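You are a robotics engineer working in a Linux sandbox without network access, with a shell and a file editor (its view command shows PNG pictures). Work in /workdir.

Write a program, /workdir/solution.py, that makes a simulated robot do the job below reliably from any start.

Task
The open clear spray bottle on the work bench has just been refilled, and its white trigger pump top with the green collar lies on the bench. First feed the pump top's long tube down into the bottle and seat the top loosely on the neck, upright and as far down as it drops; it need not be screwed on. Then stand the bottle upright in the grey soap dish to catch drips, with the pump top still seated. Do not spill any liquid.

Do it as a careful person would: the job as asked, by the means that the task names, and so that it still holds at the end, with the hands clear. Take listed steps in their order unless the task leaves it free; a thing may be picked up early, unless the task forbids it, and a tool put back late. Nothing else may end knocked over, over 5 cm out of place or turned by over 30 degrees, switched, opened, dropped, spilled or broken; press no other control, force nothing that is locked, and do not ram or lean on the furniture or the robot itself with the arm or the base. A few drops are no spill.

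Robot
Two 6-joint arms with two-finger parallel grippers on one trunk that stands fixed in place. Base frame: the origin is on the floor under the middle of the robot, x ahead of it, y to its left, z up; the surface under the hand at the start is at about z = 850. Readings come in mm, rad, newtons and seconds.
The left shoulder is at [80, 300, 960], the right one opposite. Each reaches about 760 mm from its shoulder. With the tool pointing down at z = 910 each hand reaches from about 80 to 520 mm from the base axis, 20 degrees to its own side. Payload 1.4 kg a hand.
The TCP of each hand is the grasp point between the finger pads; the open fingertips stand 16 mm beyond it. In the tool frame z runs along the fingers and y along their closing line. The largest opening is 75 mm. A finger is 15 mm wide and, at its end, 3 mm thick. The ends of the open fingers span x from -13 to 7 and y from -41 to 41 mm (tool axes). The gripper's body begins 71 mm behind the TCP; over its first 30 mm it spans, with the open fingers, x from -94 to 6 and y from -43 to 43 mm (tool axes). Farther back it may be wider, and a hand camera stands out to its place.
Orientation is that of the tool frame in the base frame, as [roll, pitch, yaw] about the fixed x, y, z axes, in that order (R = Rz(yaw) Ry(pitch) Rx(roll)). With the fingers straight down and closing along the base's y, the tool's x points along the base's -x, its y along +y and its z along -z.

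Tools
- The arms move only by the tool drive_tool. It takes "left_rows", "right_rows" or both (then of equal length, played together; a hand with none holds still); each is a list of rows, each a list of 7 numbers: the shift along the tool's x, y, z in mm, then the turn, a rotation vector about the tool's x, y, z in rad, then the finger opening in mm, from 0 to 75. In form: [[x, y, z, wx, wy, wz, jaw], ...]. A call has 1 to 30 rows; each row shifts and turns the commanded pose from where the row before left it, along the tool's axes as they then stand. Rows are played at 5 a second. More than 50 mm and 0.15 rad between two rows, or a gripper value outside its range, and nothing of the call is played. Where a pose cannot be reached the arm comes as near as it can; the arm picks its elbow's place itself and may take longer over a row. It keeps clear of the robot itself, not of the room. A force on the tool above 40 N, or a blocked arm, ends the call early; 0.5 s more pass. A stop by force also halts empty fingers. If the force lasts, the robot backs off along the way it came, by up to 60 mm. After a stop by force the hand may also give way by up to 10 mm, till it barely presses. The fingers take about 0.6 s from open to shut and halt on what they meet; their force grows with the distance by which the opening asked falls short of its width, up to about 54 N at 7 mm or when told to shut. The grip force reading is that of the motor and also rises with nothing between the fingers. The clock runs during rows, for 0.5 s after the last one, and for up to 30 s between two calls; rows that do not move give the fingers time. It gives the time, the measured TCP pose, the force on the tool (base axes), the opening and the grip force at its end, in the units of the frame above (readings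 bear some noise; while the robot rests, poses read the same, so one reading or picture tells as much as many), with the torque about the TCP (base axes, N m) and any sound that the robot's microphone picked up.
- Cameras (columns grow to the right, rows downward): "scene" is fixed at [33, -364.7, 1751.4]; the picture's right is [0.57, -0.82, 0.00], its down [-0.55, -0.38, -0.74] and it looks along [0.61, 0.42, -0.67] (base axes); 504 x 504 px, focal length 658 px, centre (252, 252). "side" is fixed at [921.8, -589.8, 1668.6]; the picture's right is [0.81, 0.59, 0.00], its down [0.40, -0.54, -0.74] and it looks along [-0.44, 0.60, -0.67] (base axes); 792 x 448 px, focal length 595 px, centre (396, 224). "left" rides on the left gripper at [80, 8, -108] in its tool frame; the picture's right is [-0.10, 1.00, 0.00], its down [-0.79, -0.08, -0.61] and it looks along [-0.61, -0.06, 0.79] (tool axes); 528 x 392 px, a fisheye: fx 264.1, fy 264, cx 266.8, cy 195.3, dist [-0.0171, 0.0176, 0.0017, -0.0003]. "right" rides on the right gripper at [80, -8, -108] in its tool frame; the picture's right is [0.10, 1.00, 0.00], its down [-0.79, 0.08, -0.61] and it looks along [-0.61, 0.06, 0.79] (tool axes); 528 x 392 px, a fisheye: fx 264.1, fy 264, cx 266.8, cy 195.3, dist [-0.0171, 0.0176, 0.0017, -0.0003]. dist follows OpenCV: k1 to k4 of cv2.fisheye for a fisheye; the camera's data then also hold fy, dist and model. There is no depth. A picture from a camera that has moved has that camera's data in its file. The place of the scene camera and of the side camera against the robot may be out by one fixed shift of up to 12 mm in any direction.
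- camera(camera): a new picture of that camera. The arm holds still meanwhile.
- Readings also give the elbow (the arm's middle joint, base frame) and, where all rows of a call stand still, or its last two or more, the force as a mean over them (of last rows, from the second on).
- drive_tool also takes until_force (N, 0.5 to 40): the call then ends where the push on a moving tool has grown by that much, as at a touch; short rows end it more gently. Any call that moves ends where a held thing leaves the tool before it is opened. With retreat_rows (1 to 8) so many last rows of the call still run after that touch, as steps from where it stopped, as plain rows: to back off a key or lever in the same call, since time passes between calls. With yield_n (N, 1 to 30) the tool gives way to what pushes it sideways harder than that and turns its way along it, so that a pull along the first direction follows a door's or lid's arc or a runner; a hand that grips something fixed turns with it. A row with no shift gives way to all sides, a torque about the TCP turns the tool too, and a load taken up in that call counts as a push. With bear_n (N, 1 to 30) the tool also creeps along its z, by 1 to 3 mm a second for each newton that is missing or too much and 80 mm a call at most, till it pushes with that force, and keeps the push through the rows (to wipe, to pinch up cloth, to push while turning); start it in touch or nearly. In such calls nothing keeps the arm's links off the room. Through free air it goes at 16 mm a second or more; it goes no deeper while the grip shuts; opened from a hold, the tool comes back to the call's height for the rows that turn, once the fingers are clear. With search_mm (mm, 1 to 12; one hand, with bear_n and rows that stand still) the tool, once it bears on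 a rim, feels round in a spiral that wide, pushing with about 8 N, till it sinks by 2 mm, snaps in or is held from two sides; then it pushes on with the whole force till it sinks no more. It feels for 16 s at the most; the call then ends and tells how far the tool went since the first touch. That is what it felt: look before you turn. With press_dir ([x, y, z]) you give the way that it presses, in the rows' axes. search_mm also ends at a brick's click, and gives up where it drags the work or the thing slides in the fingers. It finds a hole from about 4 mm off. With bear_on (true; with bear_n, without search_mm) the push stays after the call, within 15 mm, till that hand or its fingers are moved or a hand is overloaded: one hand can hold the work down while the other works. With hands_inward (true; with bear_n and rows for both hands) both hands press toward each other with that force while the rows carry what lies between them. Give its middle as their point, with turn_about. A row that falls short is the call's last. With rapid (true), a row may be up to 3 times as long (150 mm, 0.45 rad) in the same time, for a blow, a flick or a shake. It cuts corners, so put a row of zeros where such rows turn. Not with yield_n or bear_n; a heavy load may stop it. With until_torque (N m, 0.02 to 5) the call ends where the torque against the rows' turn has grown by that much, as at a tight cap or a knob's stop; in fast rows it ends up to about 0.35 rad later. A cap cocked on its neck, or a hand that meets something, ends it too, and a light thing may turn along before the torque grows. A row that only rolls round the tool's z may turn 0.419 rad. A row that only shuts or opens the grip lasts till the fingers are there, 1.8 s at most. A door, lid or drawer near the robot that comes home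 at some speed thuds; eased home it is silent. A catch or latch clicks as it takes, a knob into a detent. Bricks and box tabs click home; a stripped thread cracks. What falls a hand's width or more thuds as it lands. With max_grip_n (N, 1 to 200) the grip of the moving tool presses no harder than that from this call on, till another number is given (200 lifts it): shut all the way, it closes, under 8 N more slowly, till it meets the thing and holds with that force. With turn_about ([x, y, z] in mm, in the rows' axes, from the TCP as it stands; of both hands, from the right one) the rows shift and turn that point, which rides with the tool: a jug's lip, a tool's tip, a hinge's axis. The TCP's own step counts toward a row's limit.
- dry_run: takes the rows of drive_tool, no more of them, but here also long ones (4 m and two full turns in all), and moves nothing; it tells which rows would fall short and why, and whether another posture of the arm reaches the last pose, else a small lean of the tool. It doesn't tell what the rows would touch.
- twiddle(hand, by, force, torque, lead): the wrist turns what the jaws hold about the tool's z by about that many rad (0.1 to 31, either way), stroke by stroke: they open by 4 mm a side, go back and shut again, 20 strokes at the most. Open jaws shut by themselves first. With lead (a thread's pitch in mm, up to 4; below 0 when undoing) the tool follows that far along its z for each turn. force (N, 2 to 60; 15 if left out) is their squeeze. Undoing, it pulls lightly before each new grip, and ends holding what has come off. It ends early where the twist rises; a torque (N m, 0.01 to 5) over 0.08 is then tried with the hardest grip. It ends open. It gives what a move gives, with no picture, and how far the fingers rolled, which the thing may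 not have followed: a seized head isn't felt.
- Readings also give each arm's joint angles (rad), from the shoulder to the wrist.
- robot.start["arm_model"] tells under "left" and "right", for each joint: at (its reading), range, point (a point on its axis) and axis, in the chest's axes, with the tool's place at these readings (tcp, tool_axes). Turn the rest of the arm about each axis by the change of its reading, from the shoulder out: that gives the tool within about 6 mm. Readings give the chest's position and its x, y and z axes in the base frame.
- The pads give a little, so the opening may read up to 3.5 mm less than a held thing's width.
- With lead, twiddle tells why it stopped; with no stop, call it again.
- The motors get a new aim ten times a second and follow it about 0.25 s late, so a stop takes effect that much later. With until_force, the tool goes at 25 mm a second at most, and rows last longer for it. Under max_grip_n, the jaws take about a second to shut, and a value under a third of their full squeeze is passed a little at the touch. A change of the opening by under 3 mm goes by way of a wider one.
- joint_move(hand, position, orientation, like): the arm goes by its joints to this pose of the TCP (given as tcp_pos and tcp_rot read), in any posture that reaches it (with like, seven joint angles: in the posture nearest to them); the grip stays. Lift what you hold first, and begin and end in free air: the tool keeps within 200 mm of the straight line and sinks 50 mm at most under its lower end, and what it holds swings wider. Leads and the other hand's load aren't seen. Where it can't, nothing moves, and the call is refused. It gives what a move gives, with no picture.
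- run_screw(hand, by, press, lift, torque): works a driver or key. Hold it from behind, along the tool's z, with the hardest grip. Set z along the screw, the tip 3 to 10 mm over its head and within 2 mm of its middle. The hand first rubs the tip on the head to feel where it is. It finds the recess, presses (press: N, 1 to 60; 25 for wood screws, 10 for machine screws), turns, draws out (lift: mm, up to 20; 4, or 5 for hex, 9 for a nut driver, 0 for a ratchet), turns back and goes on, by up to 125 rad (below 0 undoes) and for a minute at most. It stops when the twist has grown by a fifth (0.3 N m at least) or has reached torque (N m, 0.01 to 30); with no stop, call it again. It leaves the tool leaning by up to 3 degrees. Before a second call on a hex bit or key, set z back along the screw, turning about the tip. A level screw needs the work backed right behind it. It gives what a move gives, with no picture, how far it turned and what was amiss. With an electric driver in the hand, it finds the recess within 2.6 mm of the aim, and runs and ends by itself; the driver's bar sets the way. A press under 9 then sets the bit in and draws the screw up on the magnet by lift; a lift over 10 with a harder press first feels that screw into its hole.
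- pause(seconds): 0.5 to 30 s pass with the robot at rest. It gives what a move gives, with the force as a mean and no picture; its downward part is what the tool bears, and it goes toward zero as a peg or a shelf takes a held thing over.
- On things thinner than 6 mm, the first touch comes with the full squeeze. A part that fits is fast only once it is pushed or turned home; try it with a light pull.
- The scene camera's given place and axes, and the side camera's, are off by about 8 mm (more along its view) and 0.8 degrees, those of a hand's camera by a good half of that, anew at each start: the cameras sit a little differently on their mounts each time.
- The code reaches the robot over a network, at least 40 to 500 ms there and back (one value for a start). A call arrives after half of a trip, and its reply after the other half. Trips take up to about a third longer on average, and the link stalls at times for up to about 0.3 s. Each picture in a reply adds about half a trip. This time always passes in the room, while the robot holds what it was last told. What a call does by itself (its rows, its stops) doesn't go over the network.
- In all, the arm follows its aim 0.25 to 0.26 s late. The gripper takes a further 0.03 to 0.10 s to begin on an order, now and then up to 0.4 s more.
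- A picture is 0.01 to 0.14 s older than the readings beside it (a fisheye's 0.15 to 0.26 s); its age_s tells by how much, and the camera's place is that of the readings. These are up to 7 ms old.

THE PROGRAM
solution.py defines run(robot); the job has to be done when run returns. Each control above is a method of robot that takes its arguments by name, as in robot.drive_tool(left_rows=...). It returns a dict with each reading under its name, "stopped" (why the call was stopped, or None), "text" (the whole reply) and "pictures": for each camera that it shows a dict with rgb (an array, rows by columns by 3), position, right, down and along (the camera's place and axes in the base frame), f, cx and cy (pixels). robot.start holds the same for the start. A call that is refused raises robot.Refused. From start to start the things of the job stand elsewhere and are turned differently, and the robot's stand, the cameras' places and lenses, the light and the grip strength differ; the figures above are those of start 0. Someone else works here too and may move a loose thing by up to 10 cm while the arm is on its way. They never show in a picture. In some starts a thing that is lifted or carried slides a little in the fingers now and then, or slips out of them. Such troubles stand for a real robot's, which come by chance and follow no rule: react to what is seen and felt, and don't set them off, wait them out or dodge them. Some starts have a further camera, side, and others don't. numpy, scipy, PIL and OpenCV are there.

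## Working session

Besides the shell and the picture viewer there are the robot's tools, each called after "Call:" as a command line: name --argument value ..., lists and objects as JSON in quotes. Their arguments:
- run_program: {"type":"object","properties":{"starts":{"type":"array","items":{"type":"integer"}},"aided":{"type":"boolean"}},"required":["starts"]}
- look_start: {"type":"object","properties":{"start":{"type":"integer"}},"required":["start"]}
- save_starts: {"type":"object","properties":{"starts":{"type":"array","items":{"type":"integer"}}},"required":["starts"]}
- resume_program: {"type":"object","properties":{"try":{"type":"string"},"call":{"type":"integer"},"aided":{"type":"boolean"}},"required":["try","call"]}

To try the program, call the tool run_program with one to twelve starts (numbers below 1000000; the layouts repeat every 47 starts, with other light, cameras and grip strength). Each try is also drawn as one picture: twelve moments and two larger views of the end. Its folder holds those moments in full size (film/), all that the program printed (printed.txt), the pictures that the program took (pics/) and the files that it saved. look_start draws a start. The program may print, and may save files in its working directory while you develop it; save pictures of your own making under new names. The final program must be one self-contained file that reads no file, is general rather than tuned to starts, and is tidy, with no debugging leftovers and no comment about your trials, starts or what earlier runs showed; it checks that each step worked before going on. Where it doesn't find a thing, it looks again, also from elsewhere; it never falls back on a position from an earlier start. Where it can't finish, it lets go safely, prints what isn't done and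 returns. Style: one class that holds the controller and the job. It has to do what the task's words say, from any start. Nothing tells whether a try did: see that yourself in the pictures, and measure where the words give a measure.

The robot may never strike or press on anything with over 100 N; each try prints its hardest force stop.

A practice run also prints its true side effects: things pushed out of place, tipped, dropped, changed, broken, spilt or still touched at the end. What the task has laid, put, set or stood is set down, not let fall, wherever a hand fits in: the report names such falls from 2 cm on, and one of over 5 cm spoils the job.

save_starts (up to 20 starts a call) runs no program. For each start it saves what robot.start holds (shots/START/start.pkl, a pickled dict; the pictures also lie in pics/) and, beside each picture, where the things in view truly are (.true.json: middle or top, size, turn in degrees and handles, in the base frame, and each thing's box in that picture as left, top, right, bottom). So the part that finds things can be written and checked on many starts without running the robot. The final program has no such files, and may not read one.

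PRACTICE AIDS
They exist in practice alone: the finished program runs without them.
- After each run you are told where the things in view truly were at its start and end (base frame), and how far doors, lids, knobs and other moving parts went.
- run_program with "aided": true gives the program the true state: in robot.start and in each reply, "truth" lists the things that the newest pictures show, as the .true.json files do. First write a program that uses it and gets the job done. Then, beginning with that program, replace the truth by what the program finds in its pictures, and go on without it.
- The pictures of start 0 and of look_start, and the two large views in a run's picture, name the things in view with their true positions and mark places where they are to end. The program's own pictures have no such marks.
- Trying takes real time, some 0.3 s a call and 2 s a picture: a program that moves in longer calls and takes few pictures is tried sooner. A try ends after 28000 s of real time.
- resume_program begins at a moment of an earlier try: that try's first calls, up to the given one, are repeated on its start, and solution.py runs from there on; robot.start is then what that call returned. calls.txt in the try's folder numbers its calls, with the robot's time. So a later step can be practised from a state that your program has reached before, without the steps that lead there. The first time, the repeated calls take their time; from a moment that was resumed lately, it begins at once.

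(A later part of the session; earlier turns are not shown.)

```bash
cd /workdir/dev && cat parts/30_see.py parts/40_plan.py
```

```text
    # -------------------------------------------------------------- perception

    @staticmethod
    def surface(part):
        """A grid of points and normals on a part."""
        rings = np.array(RINGS[part], float)
        lids, (first, last) = rings[[0, -1]] * [1, 0.7, 0.7, 1, 1], CLOSED_ENDS.get(part, (1, 1))
        rings = np.vstack([lids[:first], rings, lids[1:1 + last]])
        run = np.r_[0, np.cumsum(np.ceil(np.hypot(*np.diff(rings[:, :2], axis=0).T) / 1.5))]
        height, length, width, square, shift = (
            np.interp(np.arange(run[-1] + 1), run, values)[:, None] for values in rings.T)
        angle = np.linspace(0, 2 * np.pi, 17 if part == "tube" else 81)
        radius = (abs(np.cos(angle)) ** square + abs(np.sin(angle)) ** square) ** (-1 / square)
        points = np.stack([shift + length * radius * np.cos(angle),
                           width * radius * np.sin(angle), height + 0 * angle], axis=-1)
        normals = np.cross(np.gradient(points, axis=1), np.gradient(points, axis=0))
        grid = np.stack([points, normals / norm(normals, axis=-1, keepdims=True)], 2)
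        return grid[..., ::-1] if part in ("head", "nozzle") else grid

    def maps(self, view):
        """Colour evidence. Bottle, tube and dish are all a little bluer than bench and walls."""
        if "maps" not in view:
            unblocked = self.unblocked[view["hand"]] > 0
            colour = cv2.GaussianBlur(np.float32(view["rgb"]), (0, 0), 0.8)
            colour /= np.median(colour[unblocked], axis=0)
            red, green, blue = np.log(colour + 0.2).transpose(2, 0, 1)
            tint = blue - (red + green) / 2
            greenness = np.minimum(green - red, 2.5 * (green - blue))
            greenish = np.clip((greenness - 0.1) / 0.15, 0, 1) * (tint > -0.05)
            spot = cv2.dilate(greenish, np.ones((7, 7)))
            ridge = cv2.morphologyEx(tint, cv2.MORPH_TOPHAT, np.ones((13, 13))) * (1 - spot)
            dark = np.uint8((colour.max(2) < 0.35) & (greenness < 0.1) & (tint < 0.06))
            view["maps"] = {
                "tint": tint, "green": greenness / 5, "greenish": greenish, "spot": spot,
                "free": np.float32(unblocked & (cv2.dilate(dark, np.ones((3, 3))) == 0)),
                "pale": np.clip(tint / 0.03, 0, 1),
                "bluish": np.clip((tint - 0.02) / 0.03, 0, 1) * (tint < 0.45),
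                "blue": np.clip((tint - 0.13) / 0.05, 0, 1) * (tint < 0.45),
                "thin": cv2.dilate(np.clip((ridge - 0.02) / 0.02, 0, 1), np.ones((5, 5)))}
        return view["maps"]

    def sample(self, view, name, pixels):
        """A map's values at pixels; zero outside the picture."""
        return ndimage.map_coordinates(self.maps(view)[name], [pixels[..., 1], pixels[..., 0]],
                                       order=1)

    def rate(self, probes, views, places, turns):
        """How well the colours at a thing's probes fit, for many places or many turns."""
        rating = 0
        for points, name, weight in PROBES[probes]:
            points = np.asarray(points, float) @ np.swapaxes(turns, -1, -2) + places[..., None, :]
            hits, seen = 0, 0
            for view in views:
                pixels = self.project(view, points)
                free = self.sample(view, "free", pixels)
                hits, seen = hits + free * self.sample(view, name, pixels), seen + free
            rating += weight * hits.mean(-1) / np.maximum(seen.mean(-1), 2)
        return rating

    def behind_bottle(self, view, points):
        eye, balls = view["pose"][:3, 3], self.balls("bottle", self.where["bottle"])
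        rays, centres = points[:, None] - eye, balls[:, :3] - eye
        share = (rays * centres).sum(2, keepdims=True) / (rays * rays).sum(2, keepdims=True)
        return (norm(rays * share.clip(0, 1) - centres, axis=2) < balls[:, 3] + 9).any(1)

    def shows_dish(self, view):
        points = self.placed(self.where["dish"], CIRCLE * 40 + 20 * UP)
        free = self.sample(view, "free", self.project(view, points))
        return (free * ~self.behind_bottle(view, points)).mean() > 0.8

    def outline(self, part, view, pose):
        """Points on a part's silhouette in a picture: in its own axes, as pixels, and inward."""
        grid = self.surfaces[part]
        eye = self.placed(inv(pose), view["pose"][:3, 3])
        facing = ((eye - grid[:, :, 0]) * grid[:, :, 1]).sum(-1)
        found = []
        for cells, values in ((grid, facing), (grid.swapaxes(0, 1), facing.T)):
            flips = values[:-1] * values[1:] < 0
            before, after = values[:-1][flips, None, None], values[1:][flips, None, None]
            found.append((cells[:-1][flips] * after - cells[1:][flips] * before) / (after - before))
        found, nearest = np.concatenate(found), 80 if part == "tube" else 0
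        points, normals = found[norm(found[:, 0] - eye, axis=1) > nearest].swapaxes(0, 1)
        pixels = self.project(view, self.placed(pose, points))
        inward = self.project(view, self.placed(pose, points - 0.1 * normals)) - pixels
        inward /= norm(inward, axis=1, keepdims=True)
        _, keep = np.unique((pixels - 2 * inward) // 3 @ [1, 4096], return_index=True)
        return points[keep], pixels[keep], inward[keep]

    def edge_profiles(self, part, view, pixels, inward, offsets):
        """How clearly a part's colour begins at each offset from its outline, and could at best."""
        where = pixels[:, None] + inward[:, None] * offsets[:, None]
        colour = self.sample(view, "green" if part in GREEN_PARTS else "tint", where)
        free = self.sample(view, "free", where)

        def farther_in(values, distance):
            return ndimage.shift(values, (0, -2 * distance), order=0, mode="nearest")

        outside = farther_in(ndimage.uniform_filter1d(colour, 5), -3)
        contrast = farther_in(colour, 1 if part == "tube" else 2) - outside
        rise = np.gradient(colour, offsets, axis=1)
        strength = np.maximum(rise, 0) / np.hypot(ndimage.maximum_filter1d(rise, 9), 0.005)
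        strength *= np.clip((contrast - 0.008) / 0.017, 0, 1)
        if part in GREEN_PARTS:
            free, plain = farther_in(free, 3), 1
        else:
            plain = np.clip((0.08 - abs(outside)) / 0.04, 0, 1) * (contrast > -0.02)
        return strength * free * (0.15 + 0.85 * plain), free * (0.35 + 0.65 * plain)

    def sway(self, view, place):
        """Three shifts by which a place may seem off in a picture: across, up and along the sight."""
        sight = place - view["pose"][:3, 3]
        distance = norm(sight)
        axes = self.aimed(place, self.heading_of(sight), -np.degrees(np.arcsin(sight[2] / distance)))
        return (axes[:3, :3] * (np.array([1.5, 1, 0]) + distance * np.array([3, 3, 30]) / 1000)).T

    def fit(self, shape, views, start, spread):
        """The pose near start at which an outline best follows the edges, and its match (0 to 1)."""
        doubts = np.array([np.diag(spread[:3]), np.diag(np.radians(spread[3:]))]
                          + [self.sway(view, start[:3, 3]) for view in views])
        guess, pose = np.zeros((len(doubts), 3)), start
        for reach in (45, 15, 6):
            offsets = np.arange(-reach - 3, reach + 3.1, 0.5)
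            profiles, slopes, owners = [], [], []
            for index, view in enumerate(views, 2):
                seen = self.shifted(pose, guess[index] @ doubts[index])
                for part in SHAPES[shape]:
                    points, pixels, inward = self.outline(part, view, seen)
                    nudged = self.project(view, self.placed(seen, points) + np.eye(3)[:, None] / 10)
                    slope = np.zeros((len(points),) + guess.shape)
                    slope[:, 0] = slope[:, index] = 10 * ((nudged - pixels) * inward).sum(2).T
                    slope[:, 1] = np.cross(points, slope[:, 0] @ seen[:3, :3])
                    slopes.append(np.einsum("kij,nkj->nki", doubts, slope).reshape(-1, guess.size))
                    strength, free = self.edge_profiles(part, view, pixels, inward, offsets)
                    if part == "dish":
                        hidden = self.behind_bottle(view, self.placed(seen, points))
                        strength[hidden], free[hidden] = 0, free[hidden] / 4
                    profiles.append((strength, free))
                    owners += [part] * len(points)
            (strength, free), slope = np.concatenate(profiles, axis=1), np.concatenate(slopes)
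            step = self.best_step(strength, offsets, slope, guess.ravel(), reach / 45)
            guess += step.reshape(-1, 3)
            pose = self.shifted(pose @ self.frame(turn=step[3:6] @ doubts[1]), step[:3] @ doubts[0])
        near = np.abs(offsets - (slope @ step)[:, None]) < 0.8
        strength, free, owners = (strength * near).max(1), (free * near).max(1), np.array(owners)
        member = np.array([owners == part for part in SHAPES[shape]])
        weights = (np.minimum(member @ free, 40) + 5) * list(SHAPES[shape].values())
        return pose, np.average(member @ strength / (member @ free + 3), weights=weights)

    def best_step(self, strength, offsets, slope, guess, doubt):
        """The step that lays most outline points on edges: a narrowing search, then a polish."""
        useful = strength.max(1) > 0.1
        strength, slope, step = strength[useful] ** 2, slope[useful], np.zeros(len(guess))
        if len(slope) < 5:
            return step
        doubt = np.eye(len(step)) * doubt**2
        for _ in range(10):
            steps = self.random.multivariate_normal(step, doubt, 300, method="cholesky")
            shifts = steps @ slope.T
            width = max(np.median(shifts.std(0)) / 2, 0.5)
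            table = ndimage.gaussian_filter1d(strength, 2 * width) * np.hypot(1, width)
            table[:, [0, -1]] = 0
            cells = np.clip(2 * (shifts - offsets[0]) + 0.5, 0, len(offsets) - 1).astype(int)
            merit = table[np.arange(len(table)), cells].sum(1) - ((guess + steps) ** 2).sum(1)
            best = steps[np.argsort(merit)[-40:]]
            doubt = 0.8 * (best - step).T @ (best - step) / 40 + 0.1 * doubt
            step = best.mean(0)
        for width in (2.5, 2, 1.5, 1.5, 1.2, 1.2):
            pull = strength ** 2 * np.exp(-0.5 * ((offsets - (slope @ step)[:, None]) / width) ** 2)
            mass = pull.sum(1) + 1e-9
            weighted = slope.T * mass / (mass + 1)
            step = np.linalg.solve(weighted @ slope + 2 * np.eye(len(step)),
                                   weighted @ (pull @ offsets / mass) - 2 * guess)
        return step

    def first_guesses(self, thing, views, place):
        """Poses from which to fit a thing that seems to be at a place."""
        if thing != "top":
            return self.shifted(self.turned("z", np.arange(0, 180, 45)), place)
        nearby = place + np.mgrid[-8:9:2, -8:9:2, -8:9:2].reshape(3, -1).T
        place = nearby[self.rate("top", views, nearby, np.eye(3)).argsort()[-40:]].mean(0)
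        turns = Rotation.random(16000, self.random).as_matrix()
        turns = turns[place[2] + TUBE_TIP * turns[:, 2, 2] > BENCH - 12]
        rating, guesses = self.rate("tube", views, place, turns), []
        for _ in range(2):
            turn = turns[rating.argmax()]
            rating[turns[:, :, 2] @ turn[:, 2] > 0.98] = 0
            rolled = turn @ self.turned("z", np.arange(0, 360, 10))[:, :3, :3]
            fitness = ndimage.uniform_filter1d(self.rate("head", views, place, rolled), 3, mode="wrap")
            guesses.append(self.frame(place, self.turn_of(rolled[fitness.argmax()])))
        return guesses

    def search(self, thing, views, low, high):
        """Poses and matches for the likeliest places of a thing between two corners."""
        places = np.mgrid[tuple(slice(a, b + 1, 9.0) for a, b in zip(low, high))].reshape(3, -1).T
        if thing == "top":
            green = sum(self.sample(view, "spot", self.project(view, places)) for view in views)
            places = places[green.argsort()[-8000:]]
        rating, found = self.rate(thing, views, places, np.eye(3)), []
        for _ in range(4):
            if rating.max() < 0.3 or any(match > CLEAR_MATCH for _, match in found):
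                break
            place = places[rating.argmax()]
            rating[norm(places - place, axis=1) < 45] = 0
            found += [self.fit(thing, views, guess, SPREAD[thing])
                      for guess in self.first_guesses(thing, views, place)]
        return found

    def note(self, thing, found):
        """Adopt the best of some poses and matches, if it is good enough."""
        pose, match = max(found, key=lambda entry: entry[1], default=(None, 0))
        if match > FAIR_MATCH:
            self.where[thing] = pose
            if thing == self.held:
                change = inv(self.pose(self.holder)) @ pose @ inv(self.holds[thing])
                self.holds = {part: change @ hold for part, hold in self.holds.items()}
                self.follow_hand()
        return match > FAIR_MATCH

    def locate(self, thing, views, low=(230, -650, BENCH), high=(900, 550, BENCH)):
        """Find a loose thing where it was last seen, or else between two corners."""
        found = []
        if thing in self.where:
            found.append(self.fit(thing, views, self.where[thing], SPREAD[thing]))
        if not found or found[0][1] < CLEAR_MATCH:
            found += self.search(thing, views, low, high)
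        return self.note(thing, found)

    def shape_of(self, thing):
        return "cap" if thing == "top" and self.tube_depth() > 120 else thing

    def confirm(self, thing, views, refine=True):
        """Check that a loose thing is still where it was, and refine its pose."""
        shape, before = self.shape_of(thing), self.where[thing]
        pose, match = self.fit(shape, views, before, SPREAD[thing])
        distance, angle = self.apart(pose, before)
        if match < FAIR_MATCH or distance > 12 or angle > 0.35:
            raise RuntimeError(f"the {thing} is not seen where it was")
        if refine:
            self.where[thing] = self.fit(shape, views, before, FINE_SPREAD[thing])[0]

    def grip_has_changed(self):
        return abs(self.gap(self.holder) - WIDTH[self.held]) > 4.5

    def check_hold(self, views):
        """Measure how the held thing now sits between the fingers, where it may slide or pivot."""
        thing, tool, found = self.held, self.pose(self.holder), []
        shape, changed = self.shape_of(thing), self.grip_has_changed()
        if self.gap(self.holder) < 15 or changed and thing == "bottle":
            raise RuntimeError(f"the {thing} has slipped from the fingers")
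        for pivot, slide in self.combinations(PIVOTS if shape == "top" else [0],
                                              SLIDES if changed or thing == "bottle" else [0]).T:
            start = tool @ self.turned("y", pivot) @ self.holds[thing] @ self.frame(-slide * UP)
            pose, match = self.fit(shape, views, start, HOLD_SPREAD[shape])
            found.append((pose, match - abs(pivot) / 1200))
            if match > CLEAR_MATCH:
                break
        if not self.note(thing, found):
            raise RuntimeError(f"the {thing} is not seen in the fingers")

    def mirror_line(self, thing, view, side):
        """How far to the side of its expected place a round stretch's axis is seen."""
        name, values, heights, rings = ROUND[thing]
        axis = self.placed(self.where[thing], np.outer(heights, UP))
        points = axis[:, None] + np.outer(np.arange(-180, 181) / 5, side)
        colour = self.sample(view, name, self.project(view, points)).clip(*values)
        rise = ndimage.gaussian_filter(colour, (1.2, 3), order=(0, 1))
        rise /= np.hypot(rise, 0.002)
        rows, middles, leeway = np.ogrid[:len(heights), 120:241, -8:9]
        radii = np.int32(5 * np.interp(heights, *np.transpose(rings)[:2]))[rows] + leeway
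        paired = np.maximum(rise[rows, middles - radii], 0) * np.maximum(-rise[rows, middles + radii], 0)
        offsets = np.arange(-60, 61) / 5
        return offsets[(paired.sum((0, 2)) / np.hypot(offsets, 9)).argmax()]

    def sight_neck(self):
        """Correct the neck's place against the collar by what each camera sees across its sight."""
        sides, offsets = [], []
        for view in self.look_with_both():
            side = np.cross(UP, (self.where["top"] - view["pose"])[:3, 3])
            sides.append(side / norm(side))
            neck, collar = (self.mirror_line(thing, view, sides[-1]) for thing in ("bottle", "top"))
            offsets.append(neck - collar)
        correction = np.linalg.lstsq(sides, offsets, rcond=0.2)[0].clip(-6, 6)
        self.where["bottle"] = self.shifted(self.where["bottle"], correction)
        return correction

    def pooled(self, views, name, points):
        """A map's values at points, view by view, masked where a view does not show them."""
        pixels = [self.project(view, points) for view in views]
        return np.ma.array([self.sample(view, name, at) for view, at in zip(views, pixels)],
                           mask=[self.sample(view, "free", at) < 0.99
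                                 for view, at in zip(views, pixels)])

    def find_bench_edge(self, views):
        """The bench begins where the green of the cabinet under it ends."""
        points = np.moveaxis(np.mgrid[200:640:5.0, -400:300:10.0, BENCH:BENCH + 1], 0, -1)[:, :, 0]
        green = np.ma.median(self.pooled(views, "green", points), axis=(0, 2))
        self.bench_edge = points[(green[:-4] - green[4:]).argmax() + 2, 0, 0]

    def map_clutter(self, views):
        """Whatever else stands on the bench: columns that look coloured from all sides."""
        places = np.mgrid[self.bench_edge + 60:900:25, -650:551:25, BENCH + 12:BENCH + 240:25]
        balls = np.insert(np.moveaxis(places, 0, -1), 3, 18, axis=-1)
        tint = abs(self.pooled(views, "tint", balls[..., :3]))
        solid = (tint.count(0) >= 4) & (tint.min(0).filled(0) > 0.02)
        for thing, pose in self.where.items():
            solid &= self.gaps(balls, self.balls(thing, pose)) > SHADOW[thing]
        self.clutter = balls[np.logical_and.accumulate(solid, axis=2)]

    # ---------------------------------------------------------------- planning

    def tube_depth(self):
        """How far the tube is down the bottle; negative if it is not in the neck."""
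        top = inv(self.where["bottle"]) @ self.where["top"]
        depth = RIM - self.placed(top, TUBE_TIP * UP)[2]
        return depth if norm(self.placed(top, (TUBE_TIP + depth) * UP) - RIM * UP) < 20 else -1

    def top_is_seated(self):
        return self.tube_depth() > FULL_DEPTH - 8 and self.tilt_of(self.where["top"]) < 9

    def cargo(self, thing):
        """What moves when a thing is carried."""
        return ["bottle", "top"] if thing == "bottle" and self.tube_depth() > 0 else [thing]

    def effort(self, hand, poses, obstacles, opening=None):
        """A cost for each pose that grows as reach or room runs out.

        It is infinite without either, or with one finger under the other, which could not let go.
        """
        slack, cost = self.slack(hand, poses), np.full(poses.shape[:-2], np.inf)
        reached = (slack > (0 if hand == self.holder else 0.08)) & (abs(poses[..., 2, 1]) < 0.6)
        room, height = self.clearance(hand, poses[reached], obstacles, opening)
        cost[reached] = np.where((room > 3) & (height > 0), 2 * np.maximum(25 - room, 0), np.inf)
        return cost + 100 * np.maximum(0.3 - slack, 0)

    def grips(self, hand, thing, pose):
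        """The tool poses, in a thing's frame, at which a hand can take it, and their costs."""
        if thing == "top":
            spin, pitch, flip, depth = self.combinations(
                (0, 12, -12, 24, -24, 82, -82, 90, -90, 98, -98), range(-24, 25, 8), (0, 180), (10, 0, -3))
            grips = self.backed(self.aimed(np.zeros(3), spin, pitch, flip), -depth)
            costs = np.minimum(abs(spin), 40) + abs(pitch) / 2 + flip / 10 + 2 * (10 - depth)
            costs[np.where(abs(spin) > 45, depth > 0, abs(pitch - 4) > 12)] = np.inf
        else:
            heading, pitch = self.combinations(range(0, 360, 6), (0, 10, -10, 20))
            grips, costs = self.backed(self.aimed(WAIST * UP, heading, pitch), -6), abs(pitch - 5) / 2
            if "top" in self.cargo(thing):
                head = self.balls("top", pose @ inv(self.where[thing]) @ self.where["top"])[:6]
                for opening in (WIDTH[thing], OPEN):
                    costs += self.effort(hand, pose @ grips, head, opening) / 2
        tools = pose @ grips
        tools = np.array([tools, self.raised(tools, 30), self.backed(tools, STANDOFF)])
        costs += self.effort(hand, tools, self.obstacles(self.cargo(thing)), OPENING[thing]).mean(0)
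        return grips[costs < np.inf], costs[costs < np.inf]

    def ways(self, thing, courses, start=None):
        """For each course, a series of poses of a thing: the cost and the best hand and grip."""
        obstacles = self.obstacles(self.cargo(thing))
        tables, choices = [np.full((len(courses), 1), np.inf)], [(None, None)]
        for hand in [self.holder] if self.held and start is None else SIDE:
            if self.held and start is None:
                grips, costs = inv(self.holds[thing])[None], 0
            else:
                grips, costs = self.grips(hand, thing, self.where[thing] if start is None else start)
            tools = courses[:, None] @ grips[:, None]
            tools = np.concatenate([tools, self.backed(tools[:, :, -1:], STANDOFF)], 2)
            tables.append(costs + self.effort(hand, tools, obstacles, OPENING[thing]).mean(2))
            choices += [(hand, grip) for grip in grips]
        table = np.hstack(tables)
        return table.min(1), [choices[index] for index in table.argmin(1)]

    @staticmethod
    def cheapest(thing, costs, choices, goals):
        """The plan with the least cost; None if there is no possible one."""
        if np.isfinite(costs).any():
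            return Plan(thing, *choices[costs.argmin()], goals[costs.argmin()], costs.min())
        return None

    def feeding(self, heading, away, lean, depth):
        """Poses of the top with its tube so deep in the neck. At first it leans toward the arm."""
        lean = lean * np.interp(depth, (25, 80, 140, 190), (1, 0.6, 0.3, 0))
        axes = self.turned("z", away) @ self.turned("y", -lean) @ self.turned("z", heading - away)
        along = np.add(depth, TUBE_TIP - 12)
        bend = np.interp(along, *np.transpose(RINGS["tube"])[[0, 4]])
        through = self.shifted(axes, self.placed(self.where["bottle"], (RIM - 12) * UP))
        return through @ self.shifted(np.eye(4), -np.stack([bend, 0 * bend, along], -1))

    def bottle_bearings(self):
        return [self.bearing(hand, self.where["bottle"]) for hand in SIDE]

    def plan_feeding(self):
        """How to put the top on the bottle; the goal is a heading, a direction and a lean."""
        styles = self.combinations(range(0, 360, 8), self.bottle_bearings(), (0, 5, 9, 13))
        costs, choices = self.ways("top", self.feeding(*styles[..., None], [-HOVER, 80, 140, 210]))
        return self.cheapest("top", costs + styles[2] / 2, choices, styles.T)

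    def unhandiness(self, thing, poses):
        """A cost for resting poses of a thing that are far from either arm or close to others."""
        balls = self.balls(thing, poses)
        room = self.gaps(balls, self.obstacles(self.cargo(thing))).min(-1)
        reach = np.max([norm((poses[..., :3, 3] - self.arm_root(hand))[..., :2], axis=-1)
                        for hand in SIDE], axis=0)
        unsafe = (room < 15) | (balls[..., 0].min(-1) < self.bench_edge + 45)
        return np.maximum(reach - 540, 0) / 2 + np.maximum(70 - room, 0) + 1000 * unsafe

    def free_spots(self, thing):
        """The handiest poses in which a thing can rest on the bench, and their costs."""
        if thing == "bottle":
            rests = self.turned("z", np.arange(0, 360, 15))
        else:
            rests = np.concatenate([self.aimed(height * UP, np.arange(0, 360, 15), pitch, roll)
                                    for height, pitch, roll in TOP_RESTS])
        places = self.combinations(np.arange(max(self.bench_edge + 70, 470), self.bench_edge + 330, 30),
                                   range(-300, 301, 30), [BENCH]).T
        poses = self.shifted(rests, places[:, None]).reshape(-1, 4, 4)
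        distances = norm((poses - self.where[thing])[:, :2, 3], axis=1)
        costs = self.unhandiness(thing, poses) + distances / 10
        best = costs.argsort()[:min(9 * len(rests), (costs < 1000).sum())]
        return poses[best], costs[best]

    def landings(self, poses):
        return self.raised(poses[:, None], [40, 0])

    def dish_goals(self):
        return self.raised(self.where["dish"], DISH_FLOOR) @ self.turned("z", [0, 180])

    def plan_into_dish(self):
        goals = self.dish_goals()
        return self.cheapest("bottle", *self.ways("bottle", self.landings(goals)), goals)

    def plan_shifting(self, thing):
        """How to put a thing on a handier spot, from which one grip takes it to its goal."""
        spots, unhandy = self.free_spots(thing)
        costs, choices = self.ways(thing, self.landings(spots))
        away, turn = self.combinations(self.bottle_bearings(), (0, 90, -90))
        goals = self.dish_goals() if thing == "bottle" else self.feeding(away + turn, away, 13, -HOVER)
        onward = [self.ways(thing, self.landings(spots), goal)[0] for goal in goals]
        return self.cheapest(thing, costs + unhandy + np.min(onward, 0, initial=200), choices, spots)

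    def plan_next(self):
        """What to pick up next. Things are shifted only where the job's next step needs it."""
        if self.top_is_seated():
            return self.plan_into_dish() or self.plan_shifting("bottle")
        gain = (self.unhandiness("bottle", self.where["bottle"])
                - self.free_spots("bottle")[1].min(initial=1000))
        first, second = ("bottle", "top") if gain > 20 else ("top", "bottle")
        feeding = self.plan_feeding()
        if feeding and (feeding.cost < 55 or first == "top" or self.tube_depth() > 0):
            return feeding
        return self.plan_shifting(first) or feeding or self.plan_shifting(second)
```

```bash
cd /workdir/dev && cat parts/28_cal.py devwrap.py mk.sh ed.py sum.py; ls; ls ../runs | tail -30
```

```text
    # ----------------------------------------------------------------- cameras

    def look(self, hand):
        """A new picture of a hand's camera, with the camera's true pose."""
        view = dict(self.robot.camera(camera=hand)["pictures"][hand])
        axes = Rotation.from_matrix(np.column_stack([view["right"], view["down"], view["along"]]))
        read = self.read_pose(hand)
        view.update(hand=hand, joints=self.joints(hand, read),
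                    mount=inv(read) @ self.frame(view["position"], axes.as_rotvec()))
        view["pose"] = self.camera_pose(view)
        return view

    def camera_pose(self, view, play=0.0):
        hand = view["hand"]
        return self.pose_at(hand, view["joints"] + play) @ view["mount"] @ self.mount_error[hand]

    @staticmethod
    def stretch(view, angle):
        return 1 + sum(k * angle ** (2 * i + 2) for i, k in enumerate(view["dist"]))

    def project(self, view, points):
        """Pixels of points in a fisheye picture."""
        local = (np.asarray(points, float) - view["pose"][:3, 3]) @ view["pose"][:3, :3]
        radius = np.hypot(local[..., 0], local[..., 1]) + 1e-9
        angle = np.arctan2(radius, local[..., 2])
        scale = (angle * self.stretch(view, np.minimum(angle, 1.5)) / radius)[..., None]
        return local[..., :2] * scale * [view["f"], view["fy"]] + [view["cx"], view["cy"]]

    # ------------------------------------------------------------- calibration

    def find_gripper(self, views):
        """Mask the gripper, which is dark in all of a hand's pictures, and return its tips."""
        stack = np.array([cv2.GaussianBlur(view["rgb"].max(2).astype(np.float32), (0, 0), 0.6)
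                          for view in views])
        steady = np.median(stack / np.percentile(stack, 70, axis=(1, 2), keepdims=True), axis=0)
        view = views[0]
        dark = cv2.morphologyEx(np.uint8(steady < 0.6), cv2.MORPH_CLOSE, np.ones((15, 15)))
        self.unblocked[view["hand"]] = 1 - cv2.dilate(dark, np.ones((7, 7)))
        tips = []
        for guess in self.project({**view, "pose": view["mount"]}, FINGERTIPS):
            left, top = guess.astype(int) - 25
            patch = cv2.resize(steady[top:top + 60, left:left + 50], None, fx=4, fy=4,
                               interpolation=cv2.INTER_CUBIC)
            labels, _ = ndimage.label(patch < np.percentile(patch, [3, 70]).mean())
            rows, columns = np.nonzero(labels == 1 + np.bincount(labels.ravel())[1:].argmax())
            apex = columns[rows <= rows.min() + 5].mean()
            tips.append([left + (apex + 0.5) / 4 - 0.5, top + rows.min() / 4 - 0.5])
        return np.array(tips)

    def features(self, view):
        """Rays (camera axes) and descriptors of keypoints, found in an upright panorama."""
        def direction(column, row):
            around, up = column / 330 - 1.5, row / 330 - 1.3
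            return np.stack([np.cos(up) * np.cos(around), np.cos(up) * np.sin(around),
                             np.sin(up)], axis=-1)

        rays = direction(*np.meshgrid(np.arange(990), np.arange(660)))
        pixels = self.project(view, view["pose"][:3, 3] + rays).astype(np.float32)
        grey = cv2.GaussianBlur(view["rgb"].mean(2), (0, 0), 0.7)
        grey = np.uint8(np.clip(grey * 140 / np.percentile(grey, 70), 0, 255))
        panorama = cv2.remap(grey, pixels, None, cv2.INTER_CUBIC, borderMode=cv2.BORDER_REPLICATE)
        mask = cv2.remap(self.unblocked[view["hand"]], pixels, None, cv2.INTER_NEAREST)
        sift = cv2.SIFT_create(nfeatures=900, contrastThreshold=0.015, enable_precise_upscale=True)
        found = sift.detect(panorama, cv2.erode(mask, np.ones((13, 13))))
        upright = {key.pt: cv2.KeyPoint(*key.pt, key.size, 0, key.response, key.octave)
                   for key in found if key.size < 14}
        keys, descriptors = sift.compute(panorama, list(upright.values()))
        if len(keys) < 2:
            return np.zeros((2, 3)), np.zeros((2, 128))
        rays = direction(*np.array([key.pt for key in keys]).T) @ view["pose"][:3, :3]
        return rays, np.sqrt(descriptors / descriptors.sum(1, keepdims=True))

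    def match_features(self, views):
        """For each match between two pictures: their two indices and the two rays."""
        features = [self.features(view) for view in views]
        pairs, rays = [], []
        for i, (rays_i, descriptors_i) in enumerate(features):
            for j, (rays_j, descriptors_j) in enumerate(features[:i]):
                distance = np.sqrt(np.maximum(2 - 2 * descriptors_i @ descriptors_j.T, 0))
                partner, ranked = distance.argmin(1), np.sort(distance, axis=1)
                good = ((distance.argmin(0)[partner] == np.arange(len(partner)))
                        & (ranked[:, 0] < np.minimum(0.75 * ranked[:, 1], 0.35)))
                pairs += [(i, j)] * good.sum()
                rays += zip(rays_i[good], rays_j[partner[good]])
        return np.array(pairs), np.array(rays)

    def set_errors(self, errors):
        """Adopt joint offsets and camera mount errors. The TCP reads true at the start pose."""
        for hand, values in zip(SIDE, errors.reshape(2, 12)):
            start = self.start_joints[hand]
            self.joint_error[hand] = values[:6]
            self.mount_error[hand] = self.frame(values[6:9], values[9:])
            self.base_error[hand] = (self.forward(hand, start)
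                                     - self.forward(hand, start + values[:6]))[:3, 3]

    def calibrate(self, views):
        """Find the errors with which rays to the same features meet and the fingertips fit."""
        own = {hand: [view for view in views if view["hand"] == hand] for hand in SIDE}
        tips = {hand: self.find_gripper(own[hand]) for hand in SIDE}
        pairs, rays = self.match_features(views)
        count = len(pairs)
        arm = np.r_[np.radians([0.2, 0.2, 0.2, 3, 3, 3]), 3, 3, 6, np.radians([0.4, 0.4, 0.4])]
        play = np.radians([0.12, 0.06, 0.06, 0.06, 0.06, 0.06])
        spread = np.r_[arm, arm, np.tile(play, len(views))]

        def misfit(scaled):
            errors = scaled * spread
            self.set_errors(errors[:24])
            poses = np.array([self.camera_pose(view, wobble) for view, wobble
                              in zip(views, errors[24:].reshape(-1, 6))])[pairs]
            world = np.einsum("nkij,nkj->nki", poses[..., :3, :3], rays)
            normals = np.cross((poses[:, 1, :3, 3] - poses[:, 0, :3, 3])[:, None], world)
            skew = (normals[:, 0] * world[:, 1]).sum(1) / norm(normals, axis=(1, 2))
            parts = [skew * views[0]["f"]]
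            for hand, (view, *_) in own.items():
                mounted = {**view, "pose": view["mount"] @ self.mount_error[hand]}
                parts.append((self.project(mounted, FINGERTIPS) - tips[hand]).ravel())
            return np.concatenate(parts)

        scaled, unit = np.zeros(len(spread)), np.eye(len(spread))
        for tolerance in (15, 6, 3, 1.5, 0.8, 0.5, 0.5):
            residual = misfit(scaled)
            slope = np.column_stack([misfit(scaled + 0.01 * axis) - residual for axis in unit]) * 100
            step = np.zeros(len(spread))
            for _ in range(5):
                trust = 1 / (1 + ((residual + slope @ step)[:count] / tolerance) ** 2)
                weighted = slope.T * np.r_[trust / max(tolerance, 0.7) ** 2, np.full(8, 11.0)]
                step = -np.linalg.solve(weighted @ slope + unit, weighted @ residual + scaled)
            scaled += step
        agreeing = (np.abs(misfit(scaled)[:count]) < 1).sum()
        for view, wobble in zip(views, (scaled * spread)[24:].reshape(-1, 6)):
            view["pose"] = self.camera_pose(view, wobble)
        return agreeing


import pickle as _pickle, traceback as _tb
np.set_printoptions(suppress=True, linewidth=200, precision=1)
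class Proxy:
    def __init__(s, r):
        s._r = r; s.start = r.start; s.Refused = r.Refused; s.log = []; s.t = {}; s.f = open('dbg.txt', 'w'); s._up('start', {}, r.start)
    def _up(s, n, k, o):
        s.fresh = {a['name']: a for a in o.get('truth') or []}; s.t.update(s.fresh)
        s.log.append((n, k, {**o, 'pictures': None, 'truth': {n: a for n, a in s.fresh.items() if 'spray' in n or n in ('trigger', 'soap dish')}}))
    def note(s, *a): print(len(s.log) - 1, *a, file=s.f, flush=True)
    def __getattr__(s, n):
        def f(**k):
            o = getattr(s._r, n)(**k); s._up(n, k, o)
            ex = [l for l in o['text'].split('\n') if not l.startswith(('left_', 'right_', 'chest', 'clock', 'right joints', 'left joints', 'taken')) and 'stops so far' not in l]
            if ex or o.get('stopped'): s.note('   !!', o.get('stopped'), ex)
            return o
        return f
    def true(s, thing):
        J = SprayBottleJob; t = s.fresh
        n = {'bottle': 'spray bottle', 'neck': 'spray bottle', 'dish': 'soap dish'}.get(thing)
        if n:
            a = s.t.get(n)
            return a and J.frame(a['centre'][:2] + [a['foot_top_z'][0]], (0, 0, np.radians(a['yaw'])))
        if not all(k in t for k in ('spray nozzle', 'trigger', 'spray head')): return None
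        x = np.array(t['spray nozzle']['axis']); y = np.array(t['trigger']['axis'])
        loc = np.array([[0, 0, 0], [40.6, 0, 120.3], [29.9, 0, 112.2], [47.6, 0, 120.3]])
        w = np.array([t['spray head']['centre'], t['spray nozzle']['pivot'], t['trigger']['pivot'], t['spray nozzle']['centre']])
        R = Rotation.align_vectors(np.vstack([w - w.mean(0), 100 * x, 100 * y]), np.vstack([loc - loc.mean(0), [100, 0, 0], [0, 100, 0]]))[0]
        return J.frame(w.mean(0) + R.apply([0, 0, 79.5] - loc.mean(0)), R.as_rotvec())
class Dev(SprayBottleJob):
    def __init__(s, r): super().__init__(r); s.fits = []; s.views = {}; s.ctx = []
    def look(s, hand):
        v = super().look(hand); v['i'] = len(s.robot.log) - 1; v['true'] = {t: s.robot.true(t) for t in ('bottle', 'dish', 'top')}; s.views[v['i']] = {**v, 'rgb': cv2.imencode('.png', v['rgb'])[1]}; return v
    def e(s, thing, T=None, G=None):
        T = s.where.get(thing) if T is None else T; G = s.robot.true(thing) if G is None else G
        if T is None or G is None: return '?'
        r = np.degrees(s.turn_of(inv(G) @ T)) if thing in ('top', 'cap', 'collar') else [(s.heading_of(T[:3, 0]) - s.heading_of(G[:3, 0]) + 90) % 180 - 90]
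        return 'err ' + ' '.join('%.1f' % x for x in (T - G)[:3, 3]) + ' / ' + ' '.join('%.0f' % x for x in r)
    def fit(s, shape, views, start, spread):
        T, q = super().fit(shape, views, start, spread); s.fits.append((s.ctx[-1], shape, [v['i'] for v in views], start, spread, T, q)); return T, q
    def tip(s, V):
        t = [v['true']['top'] for v in V if v['true']['top'] is not None]; b = V[-1]['true']['bottle']
        if s.held != 'top' or not t or b is None: return ''
        p = s.placed(t[-1], (6, 0, -217)) - b[:3, 3] - RIM * UP
        return 'tip %s' % p if norm(p) < 50 else ''
    def rel(s):
        b, t, d = (s.robot.true(k) for k in ('bottle', 'top', 'dish'))
        if b is None: return ''
        return 'TRUE bottle %s tilt %s' % (b[:3, 3], s.robot.t['spray bottle']['tilt']) + ('' if t is None else ' top-b %s tilt %.0f' % ((t - b)[:3, 3], s.tilt_of(t))) + (' in dish %s %.0f' % ((inv(d) @ b)[:3, 3], s.heading_of((inv(d) @ b)[:3, 0])) if d is not None and s.apart(d, b)[0] < 90 else '')
def _wrap(name, show):
    base = getattr(SprayBottleJob, name)
    def f(s, *a, **k):
        s.ctx.append(name); n = len(s.fits); o = 'FAILED'
        try: o = base(s, *a, **k); return o
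        finally:
            s.ctx.pop()
            try: t = show(s, o, *a)
            except Exception as e: t = repr(e)
            if t is not None: s.robot.note(name + ('!FAILED' if isinstance(o, str) else ''), t, *(['q', *['%.2f' % f[-1] for f in s.fits[n:][:14]]] if name in _Q else []))
    f.__name__ = name; setattr(Dev, name, f)
_Q = ('locate', 'locate_top', 'confirm', 'check_hold')
_h = lambda s: '%s %s' % (s.holds[s.held][:3, 3], np.degrees(s.turn_of(s.turned('y', 90) @ s.holds[s.held]))) if s.held else ''
for _n, _s in dict(
    calibrate=lambda s, o, v: (o, {h: np.degrees(s.joint_error[h]) for h in SIDE}), map_clutter=lambda s, o, v: (s.bench_edge, len(s.clutter)),
    locate=lambda s, o, t, v: f'{t} {o} {s.where[t][:3, 3]} {s.e(t)}', locate_top=lambda s, o, v: f'{o} {s.where["top"][:3, 3]} {s.e("top")} depth {s.tube_depth():.1f}',
    confirm=lambda s, o, t, v, r=True: f'{t} {s.e(t)} moved {s.apart(s.fits[-1][3], s.fits[-1 if isinstance(o, str) or not r else -2][5])[0]:.1f}', check_hold=lambda s, o, v: f'{_h(s)} {s.e(s.held)} {s.tip(v)}',
    sight_neck=lambda s, o: f'{o} est {(s.where["top"] - s.where["bottle"])[:3, 3]} {s.rel()}', pick=lambda s, o, p: f'{p.thing} {p.hand} gap {s.gap(p.hand)} {_h(s)} {s.e(p.thing)}',
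    release=lambda s, o: s.rel(), lower=lambda s, o, g: f'{s.where[s.held][2, 3] - g[2, 3]:.1f} {s.rel()}', seat_collar=lambda s, o, *g: f'{s.tube_depth():.1f} {s.rel()}',
    plan_feeding=lambda s, o, *a: o and f'{o.hand} {o.goal}', lift=lambda s, o, h: f'{h} {s.e(s.held)}', carry_bottle=lambda s, o, *w: f'{s.e("bottle")} {s.rel()}',
    settle=lambda s, o, h, g, *a: '%s %.1f' % ((s.pose(h) - g)[:3, 3], np.degrees(s.apart(s.pose(h), g)[1])) if s.apart(s.pose(h), g)[0] > (a[0] if a else 2) else None,
    advance=lambda s, o: f'{o} t={s.reading["clock"]}', recover=lambda s, o, g: g).items(): _wrap(_n, _s)
def run(robot):
    r = Proxy(robot); j = Dev(r)
    try: globals().get('experiment', Dev.run)(j)
    except Exception: r.note(_tb.format_exc()); raise
    finally:
        _pickle.dump(dict(log=r.log, fits=j.fits, views=j.views,
                          state={k: getattr(j, k) for k in ('joint_error', 'base_error', 'mount_error', 'unblocked', 'where', 'clutter', 'bench_edge')}), open('dev.pkl', 'wb'))
#!/bin/bash
cd /workdir/dev
if [ "$1" = final ]; then cat parts/* > ../solution.py; else cat parts/* devwrap.py > ../solution.py; fi
python3 -c "import ast;ast.parse(open('/workdir/solution.py').read())"; wc -l ../solution.py
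import glob
def rep(a,b):
    hits=[f for f in glob.glob('/workdir/dev/parts/*') if a in open(f).read()]
    assert len(hits)==1 and open(hits[0]).read().count(a)==1,(hits,a[:70])
    s=open(hits[0]).read(); open(hits[0],'w').write(s.replace(a,b))
def method(name,text):
    """replace a whole method (text may hold several, or be empty)"""
    import re
    for f in glob.glob('/workdir/dev/parts/*'):
        s=open(f).read(); m=re.search(r'(    @staticmethod\n)?    def %s\(.*\n(?:        .*\n|\n(?=        ))*'%name,s)
        if m:
            t=text.strip('\n'); open(f,'w').write(s[:m.start()]+t+'\n'+s[m.end():] if t else s[:m.start()-1]+s[m.end():]); return
    raise KeyError(name)
import sys,glob,re
for d in sorted(glob.glob(f'/workdir/runs/{sys.argv[1]}*')):
    L=open(d+'/dbg.txt').read().split('\n'); o=[]
    for l in L:
        w=l.split(' ')
        if len(w)<2: continue
        if 'FAILED' in w[1] and not w[1].startswith(('advance','recover')): o.append(w[0]+':'+w[1][:-6])
        elif w[1]=='pick': o.append(f'{w[0]}:{w[3][0].upper()}{w[2][0]}')
        elif w[1]=='sight_neck': o.append('.')
        elif w[1]=='seat_collar': o.append('seat'+w[2])
        elif '!!' in l: o.append(w[0]+'!!'+l.split('!!')[1][:60])
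    rel=[l for l in L if ' release ' in l]; adv=[l for l in L if ' advance' in l]
    print(d.split('_start')[1],' '.join(o).replace('. ','.'),'|',adv and adv[-1].split('advance')[1],'|',rel and re.sub(r' +',' ',rel[-1].split(']',1)[-1]))
a.png
b.png
base.py
calib.py
common.py
devwrap.py
e1.py
e2.py
e3.py
e4.py
e5.py
e6.py
ed.py
lib.py
mk.sh
mock.py
mockall.sh
o1.txt
o2.txt
old
parts
shapefit.py
sum.py
t1.py
t10.py
t11.py
t12.py
t13.py
t14.py
t15.py
t16.py
t17.py
t18.py
t19.py
t2.py
t20.py
t20b.py
t21.py
t22.py
t23.py
t24.py
t25.py
t26.py
t27.py
t28.py
t29.py
t3.py
t30.py
t4.py
t5.py
t6.py
t7.py
t8.py
t9.py
012_start17
012_start41
013_start0
013_start141
013_start188
013_start47
013_start94
014_start0
014_start10
014_start17
014_start22
014_start27
014_start45
014_start7
014_start88
015_start1
015_start11
015_start12
015_start13
015_start14
015_start2
015_start235
015_start3
015_start5
015_start6
015_start74
015_start9
016_start9
017_start9
018_start9
```

```bash
cd /workdir/runs && cat 015_start3/dbg.txt | cut -c1-220 | head -50; echo; cat 015_start6/dbg.txt | cut -c1-220 | head -70
```

```text
31 calibrate (np.int64(2421), {'left': array([ 0.2,  0.3,  0. , -2.7, -1.6,  1.1]), 'right': array([-0.2,  0. , -0. ,  1.6,  1.1,  0.9])})
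42 locate bottle True [624.7 -91.2 848.3] err -0.3 -0.2 -1.7 / 2 q 0.79 0.80 0.61 0.52
42 locate dish True [631.8  67.8 848.9] err -1.2 -0.2 -1.1 / -1 q 0.87 0.40 0.44 0.88
42 locate_top True [ 486.3 -134.1  896.4] err -0.0 -1.0 -1.7 / 0 -0 -3 depth -1.0 q 0.81 0.81
42 map_clutter (np.float64(400.0), 415)
42 plan_feeding right [ 8.  20.3 13. ]
46 confirm top err 0.2 -2.3 -0.8 / -0 1 -3 moved 2.5 q 0.81 0.81
52 confirm top err 0.2 -2.4 -0.6 / 0 1 -1 moved 0.4 q 0.79 0.80
58 confirm top err 0.5 -2.4 -0.3 / 0 0 -3 moved 0.4 q 0.80 0.79
60 pick top right gap 31.7 [-0.2 -0.9 -9.1] [  0.7  -8.  -11.8] err -0.0 -2.4 -0.3 / -0 0 -3
62 lift 110 err -0.6 1.5 0.0 / 10 -57 2
64 check_hold [-5.3  0.8 -6.8] [ -3.6  49.5 -13.9] err 1.5 -3.7 -1.7 / -0 -1 -1  q 0.32 0.33 0.32 0.40 0.27 0.47 0.32 0.50 0.36 0.43 0.43 0.38 0.21
66 lift 110 err 1.7 -3.3 -2.0 / -0 -1 -2
72 lower 0.2 TRUE bottle [625. -91. 850.] tilt 0 top-b [-153.5   28.5   48.8] tilt 80
75    !! None ['heard: thud, thud']
75 release TRUE bottle [625. -91. 850.] tilt 0
75 advance False t=108.5
86 locate bottle True [625.4 -91.5 847.4] err 0.4 -0.5 -2.6 / 1 q 0.83
86 locate dish True [632.3  67.4 848.1] err -0.7 -0.6 -1.9 / -0 q 0.87
90 locate_top False [470.3 -57.9 899.8] ? depth -1.0 q 0.13 0.11 0.13 0.13 0.13 0.11 0.14 0.12 0.05 0.04 0.05 0.04 0.06 0.06
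104 locate bottle True [625.7 -91.4 846.4] err 0.7 -0.4 -3.6 / 1 q 0.80
104 locate dish True [633.7  67.3 846.9] err 0.7 -0.7 -3.1 / -1 q 0.87
108 locate_top False [470.3 -57.9 899.8] ? depth -1.0 q 0.06 0.06 0.05 0.08 0.06 0.07 0.07 0.05 0.04 0.05 0.04 0.04 0.05 0.04
108 advance!FAILED FAILED t=153.9
108 recover False
119 locate bottle True [625.5 -91.4 847.1] err 0.5 -0.4 -2.9 / 2 q 0.83
119 locate dish True [634.   67.3 846.4] err 1.0 -0.7 -3.6 / -1 q 0.86
123 locate_top False [470.3 -57.9 899.8] ? depth -1.0 q 0.00 0.00 0.00 0.00 0.00 0.00 0.00 0.00 0.01 0.01 0.01 0.01 0.01 0.01
137 locate bottle True [625.7 -91.2 846.5] err 0.7 -0.2 -3.5 / 2 q 0.79
137 locate dish True [634.8  67.2 845.7] err 1.8 -0.8 -4.3 / -1 q 0.86
141 locate_top False [470.3 -57.9 899.8] ? depth -1.0 q 0.00 0.00 0.00 0.00 0.00 0.00 0.00 0.00 0.01 0.01 0.01 0.02 0.02 0.01
141 advance!FAILED FAILED t=202.2
141 recover True
152 locate bottle True [625.5 -91.5 847.1] err 0.5 -0.5 -2.9 / 2 q 0.83
152 locate dish True [634.5  67.4 845.4] err 1.5 -0.6 -4.6 / -1 q 0.85
156 locate_top False [470.3 -57.9 899.8] ? depth -1.0 q 0.21 0.20 0.12 0.12 0.13 0.13 0.13 0.13 0.12 0.13 0.05 0.03 0.05 0.05
170 locate bottle True [625.6 -91.3 846.4] err 0.6 -0.3 -3.6 / 2 q 0.79
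170 locate dish True [635.2  67.5 845.1] err 2.2 -0.5 -4.9 / -0 q 0.86
174 locate_top False [470.3 -57.9 899.8] ? depth -1.0 q 0.13 0.13 0.13 0.13 0.13 0.13 0.12 0.13 0.04 0.06 0.05 0.05 0.04 0.05
174 advance!FAILED FAILED t=250.7
174 recover True
185 locate bottle True [625.5 -91.3 847.3] err 0.5 -0.3 -2.7 / 2 q 0.82
185 locate dish True [635.2  67.2 845. ] err 2.2 -0.8 -5.0 / -1 q 0.87
189 locate_top False [470.3 -57.9 899.8] ? depth -1.0 q 0.11 0.11 0.11 0.10 0.13 0.13 0.14 0.10 0.08 0.07 0.05 0.05 0.04 0.06
203 locate bottle True [625.6 -91.3 846.5] err 0.6 -0.3 -3.5 / 2 q 0.79
203 locate dish True [635.2  67.2 844.8] err 2.2 -0.8 -5.2 / -1 q 0.86
207 locate_top False [470.3 -57.9 899.8] ? depth -1.0 q 0.08 0.07 0.08 0.08 0.08 0.08 0.09 0.07 0.04 0.04 0.04 0.04 0.04 0.04
207 advance!FAILED FAILED t=298.8
207 recover True
218 locate bottle True [625.4 -91.4 847.2] err 0.4 -0.4 -2.8 / 2 q 0.83

31 calibrate (np.int64(1866), {'left': array([ 0.1,  0.8,  0.2,  3.6, -2.2, -2.2]), 'right': array([-0.3, -0.1,  0.1, -2.7,  0.7,  1.4])})
42 locate bottle True [ 583.1 -108.   845.2] err -0.9 -1.0 -4.8 / 1 q 0.74 0.74 0.74 0.41
42 locate dish True [622.  130.3 848.2] err -3.0 -0.7 -1.8 / -1 q 0.78 0.41 0.41 0.77
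42 locate_top True [ 498.  -135.4  894.8] err -0.4 -1.3 -3.3 / -0 0 -4 depth -1.0 q 0.73 0.78
42 map_clutter (np.float64(315.0), 406)
42 plan_feeding right [352.   20.2  13. ]
46 confirm bottle err -1.6 0.5 -4.7 / -1 moved 0.6 q 0.71 0.69
50 confirm bottle err -1.4 0.6 -4.5 / -1 moved 1.9 q 0.66 0.65
53 confirm bottle err -1.0 -0.1 -4.2 / -1 moved 3.1 q 0.62 0.62
54 pick bottle left gap 43.2 [172.4   0.1  -7.3] [  0.2   0.1 120.5] err -1.0 -0.1 -4.2 / -1
59 lift 15.0 err 0.8 0.8 -2.1 / -1
61 check_hold [170.7  -0.2  -6.7] [ -0.    0.2 121.6] err 0.7 0.2 -0.3 / 0  q 0.64
63 lift 15.0 err 1.2 1.9 -0.7 / -0
65 check_hold [170.2  -1.6  -7.9] [  0.4   1.  122.7] err -0.5 1.3 -0.2 / 1  q 0.66
66 carry_bottle err 1.3 -0.1 0.3 / 1 TRUE bottle [589. -32. 864.] tilt 2 top-b [ -90.6 -102.1   34.1] tilt 79
69 lower 0.7 TRUE bottle [589. -32. 852.] tilt 2 top-b [ -90.6 -102.1   46.1] tilt 79
72 release TRUE bottle [593. -31. 850.] tilt 0 top-b [ -94.6 -103.1   48.1] tilt 79
72 advance False t=86.6
83 locate bottle True [591.  -30.5 845.7] err -2.0 0.5 -4.3 / -3 q 0.75
83 locate dish True [622.7 130.7 847. ] err -2.3 -0.3 -3.0 / 0 q 0.78
83 locate_top True [ 497.4 -135.   894.9] err -0.9 -0.9 -3.2 / 0 0 -4 depth -1.0 q 0.78 0.78
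83 map_clutter (np.float64(315.0), 440)
83 plan_feeding right [16.  26.9 13. ]
87 confirm top err -1.1 -1.0 -2.1 / -0 -0 -2 moved 2.7 q 0.80 0.80
91 confirm top err -0.7 -1.4 -1.7 / -0 -0 -1 moved 1.0 q 0.80 0.80
94 confirm top err 0.0 -1.5 -1.3 / 0 0 -0 moved 1.1 q 0.78 0.77
98 settle [ 1.9 -0.5  2.7] 0.4
99 pick top right gap 31.7 [-0.4 -2.6 -7.2] [  0.5  -8.  -12.5] err -0.9 -1.8 -1.9 / -1 -0 -0
101 lift 110 err -0.6 1.7 -2.4 / 13 -51 4
103 check_hold [-4.6 -1.1 -7. ] [ -6.3  44.4 -16.5] err 0.9 -2.4 -2.2 / 1 0 -0  q 0.34 0.38 0.34 0.44 0.25 0.37 0.26 0.52 0.30 0.39 0.42 0.37 0.42
105 lift 110 err 1.1 -2.6 -2.2 / 0 0 -0
109 lower -0.2 TRUE bottle [593. -31. 850.] tilt 0 top-b [-125.4  -32.    48.4] tilt 79
112 release TRUE bottle [593. -31. 850.] tilt 0 top-b [-110.2  -54.7   18.2] tilt 96
112 advance False t=149.9
123 locate bottle True [590.9 -30.1 845.6] err -2.1 0.9 -4.4 / -3 q 0.77
123 locate dish True [624.  130.9 846. ] err -1.0 -0.1 -4.0 / 0 q 0.79
123 locate_top True [483.9 -87.  863.6] ? depth -1.0 q 0.84 0.45
123 map_clutter (np.float64(315.0), 432)
127 confirm bottle err -2.2 1.6 -4.2 / -3 moved 1.9 q 0.78 0.75
130 confirm bottle err -2.2 1.2 -4.0 / -3 moved 2.4 q 0.74 0.73
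133 confirm bottle err -1.6 1.1 -3.7 / -4 moved 2.5 q 0.72 0.70
137 settle [-0.7  0.1 -2.5] 0.4
138 pick bottle left gap 44.2 [172.1   1.   -6.1] [ 0.2  0.1 90. ] err -1.6 0.1 -3.7 / -4
141 lift 15.0 err -0.0 0.4 -1.5 / -4
143 check_hold [170.8  -0.2  -7.6] [-0.1  0.4 90.7] err -1.6 -0.7 -1.2 / -3  q 0.66
146 lift 15.0 err 5.8 1.8 1.9 / -7
148 check_hold [172.4   2.6  -8.4] [ 0.3 -1.1 92.6] err 8.3 3.3 0.3 / -5  q 0.67
149 carry_bottle err 4.1 4.1 -2.2 / -5 TRUE bottle [467.  56. 867.] tilt 1 top-b [  15.8 -141.7    1.2] tilt 96
150 lower -2.3 TRUE bottle [468.  56. 849.] tilt 1 top-b [  14.8 -141.7   19.2] tilt 96
153 release TRUE bottle [470.  56. 850.] tilt 0 top-b [  12.8 -141.7   18.2] tilt 96
153 advance False t=202.9
164 locate bottle True [471.5  57.5 848.8] err 1.5 1.5 -1.2 / 2 q 0.73
164 locate dish True [623.5 131.8 845.2] err -1.5 0.8 -4.8 / -1 q 0.76
164 locate_top True [484.  -86.8 863.7] ? depth -1.0 q 0.84 0.40
164 map_clutter (np.float64(315.0), 408)
168 confirm bottle err 0.1 3.3 -1.6 / -0 moved 3.0 q 0.73 0.74
172 confirm bottle err 1.2 3.6 -2.3 / -2 moved 3.1 q 0.73 0.73
176 confirm bottle err 0.9 2.7 -2.5 / -3 moved 1.5 q 0.66 0.65
179 pick bottle left gap 44.2 [172.5   0.7  -7.2] [ 0.2 -0.1 90.4] err 0.9 2.7 -2.5 / -3
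182 lift 15.0 err 4.0 3.2 -0.5 / -3
184 check_hold [174.    0.8  -6.5] [ 0.2 -0.3 91.2] err 4.3 2.6 -2.0 / -2  q 0.69
186 lift 15.0 err 4.6 3.9 -2.0 / -2
188 check_hold [175.    0.7  -5.9] [-0.2 -0.4 91.8] err 4.6 3.3 -2.9 / -2  q 0.68
189 carry_bottle err 4.5 3.8 -3.4 / -2 TRUE bottle [466.  55. 871.] tilt 1 top-b [  16.8 -140.7   -2.8] tilt 96
190 lower -2.2 TRUE bottle [469.  56. 851.] tilt 2 top-b [  13.8 -141.7   17.2] tilt 96
193 release TRUE bottle [473.  57. 850.] tilt 0 top-b [   9.8 -142.7   18.2] tilt 96
193 advance False t=251.7
204 locate bottle True [473.4  57.3 846.2] err 0.4 0.3 -3.8 / -0 q 0.78
204 locate dish True [622.6 131.6 844.6] err -2.4 0.6 -5.4 / -1 q 0.77
204 locate_top True [482.8 -87.4 864.1] ? depth -1.0 q 0.82 0.40
```

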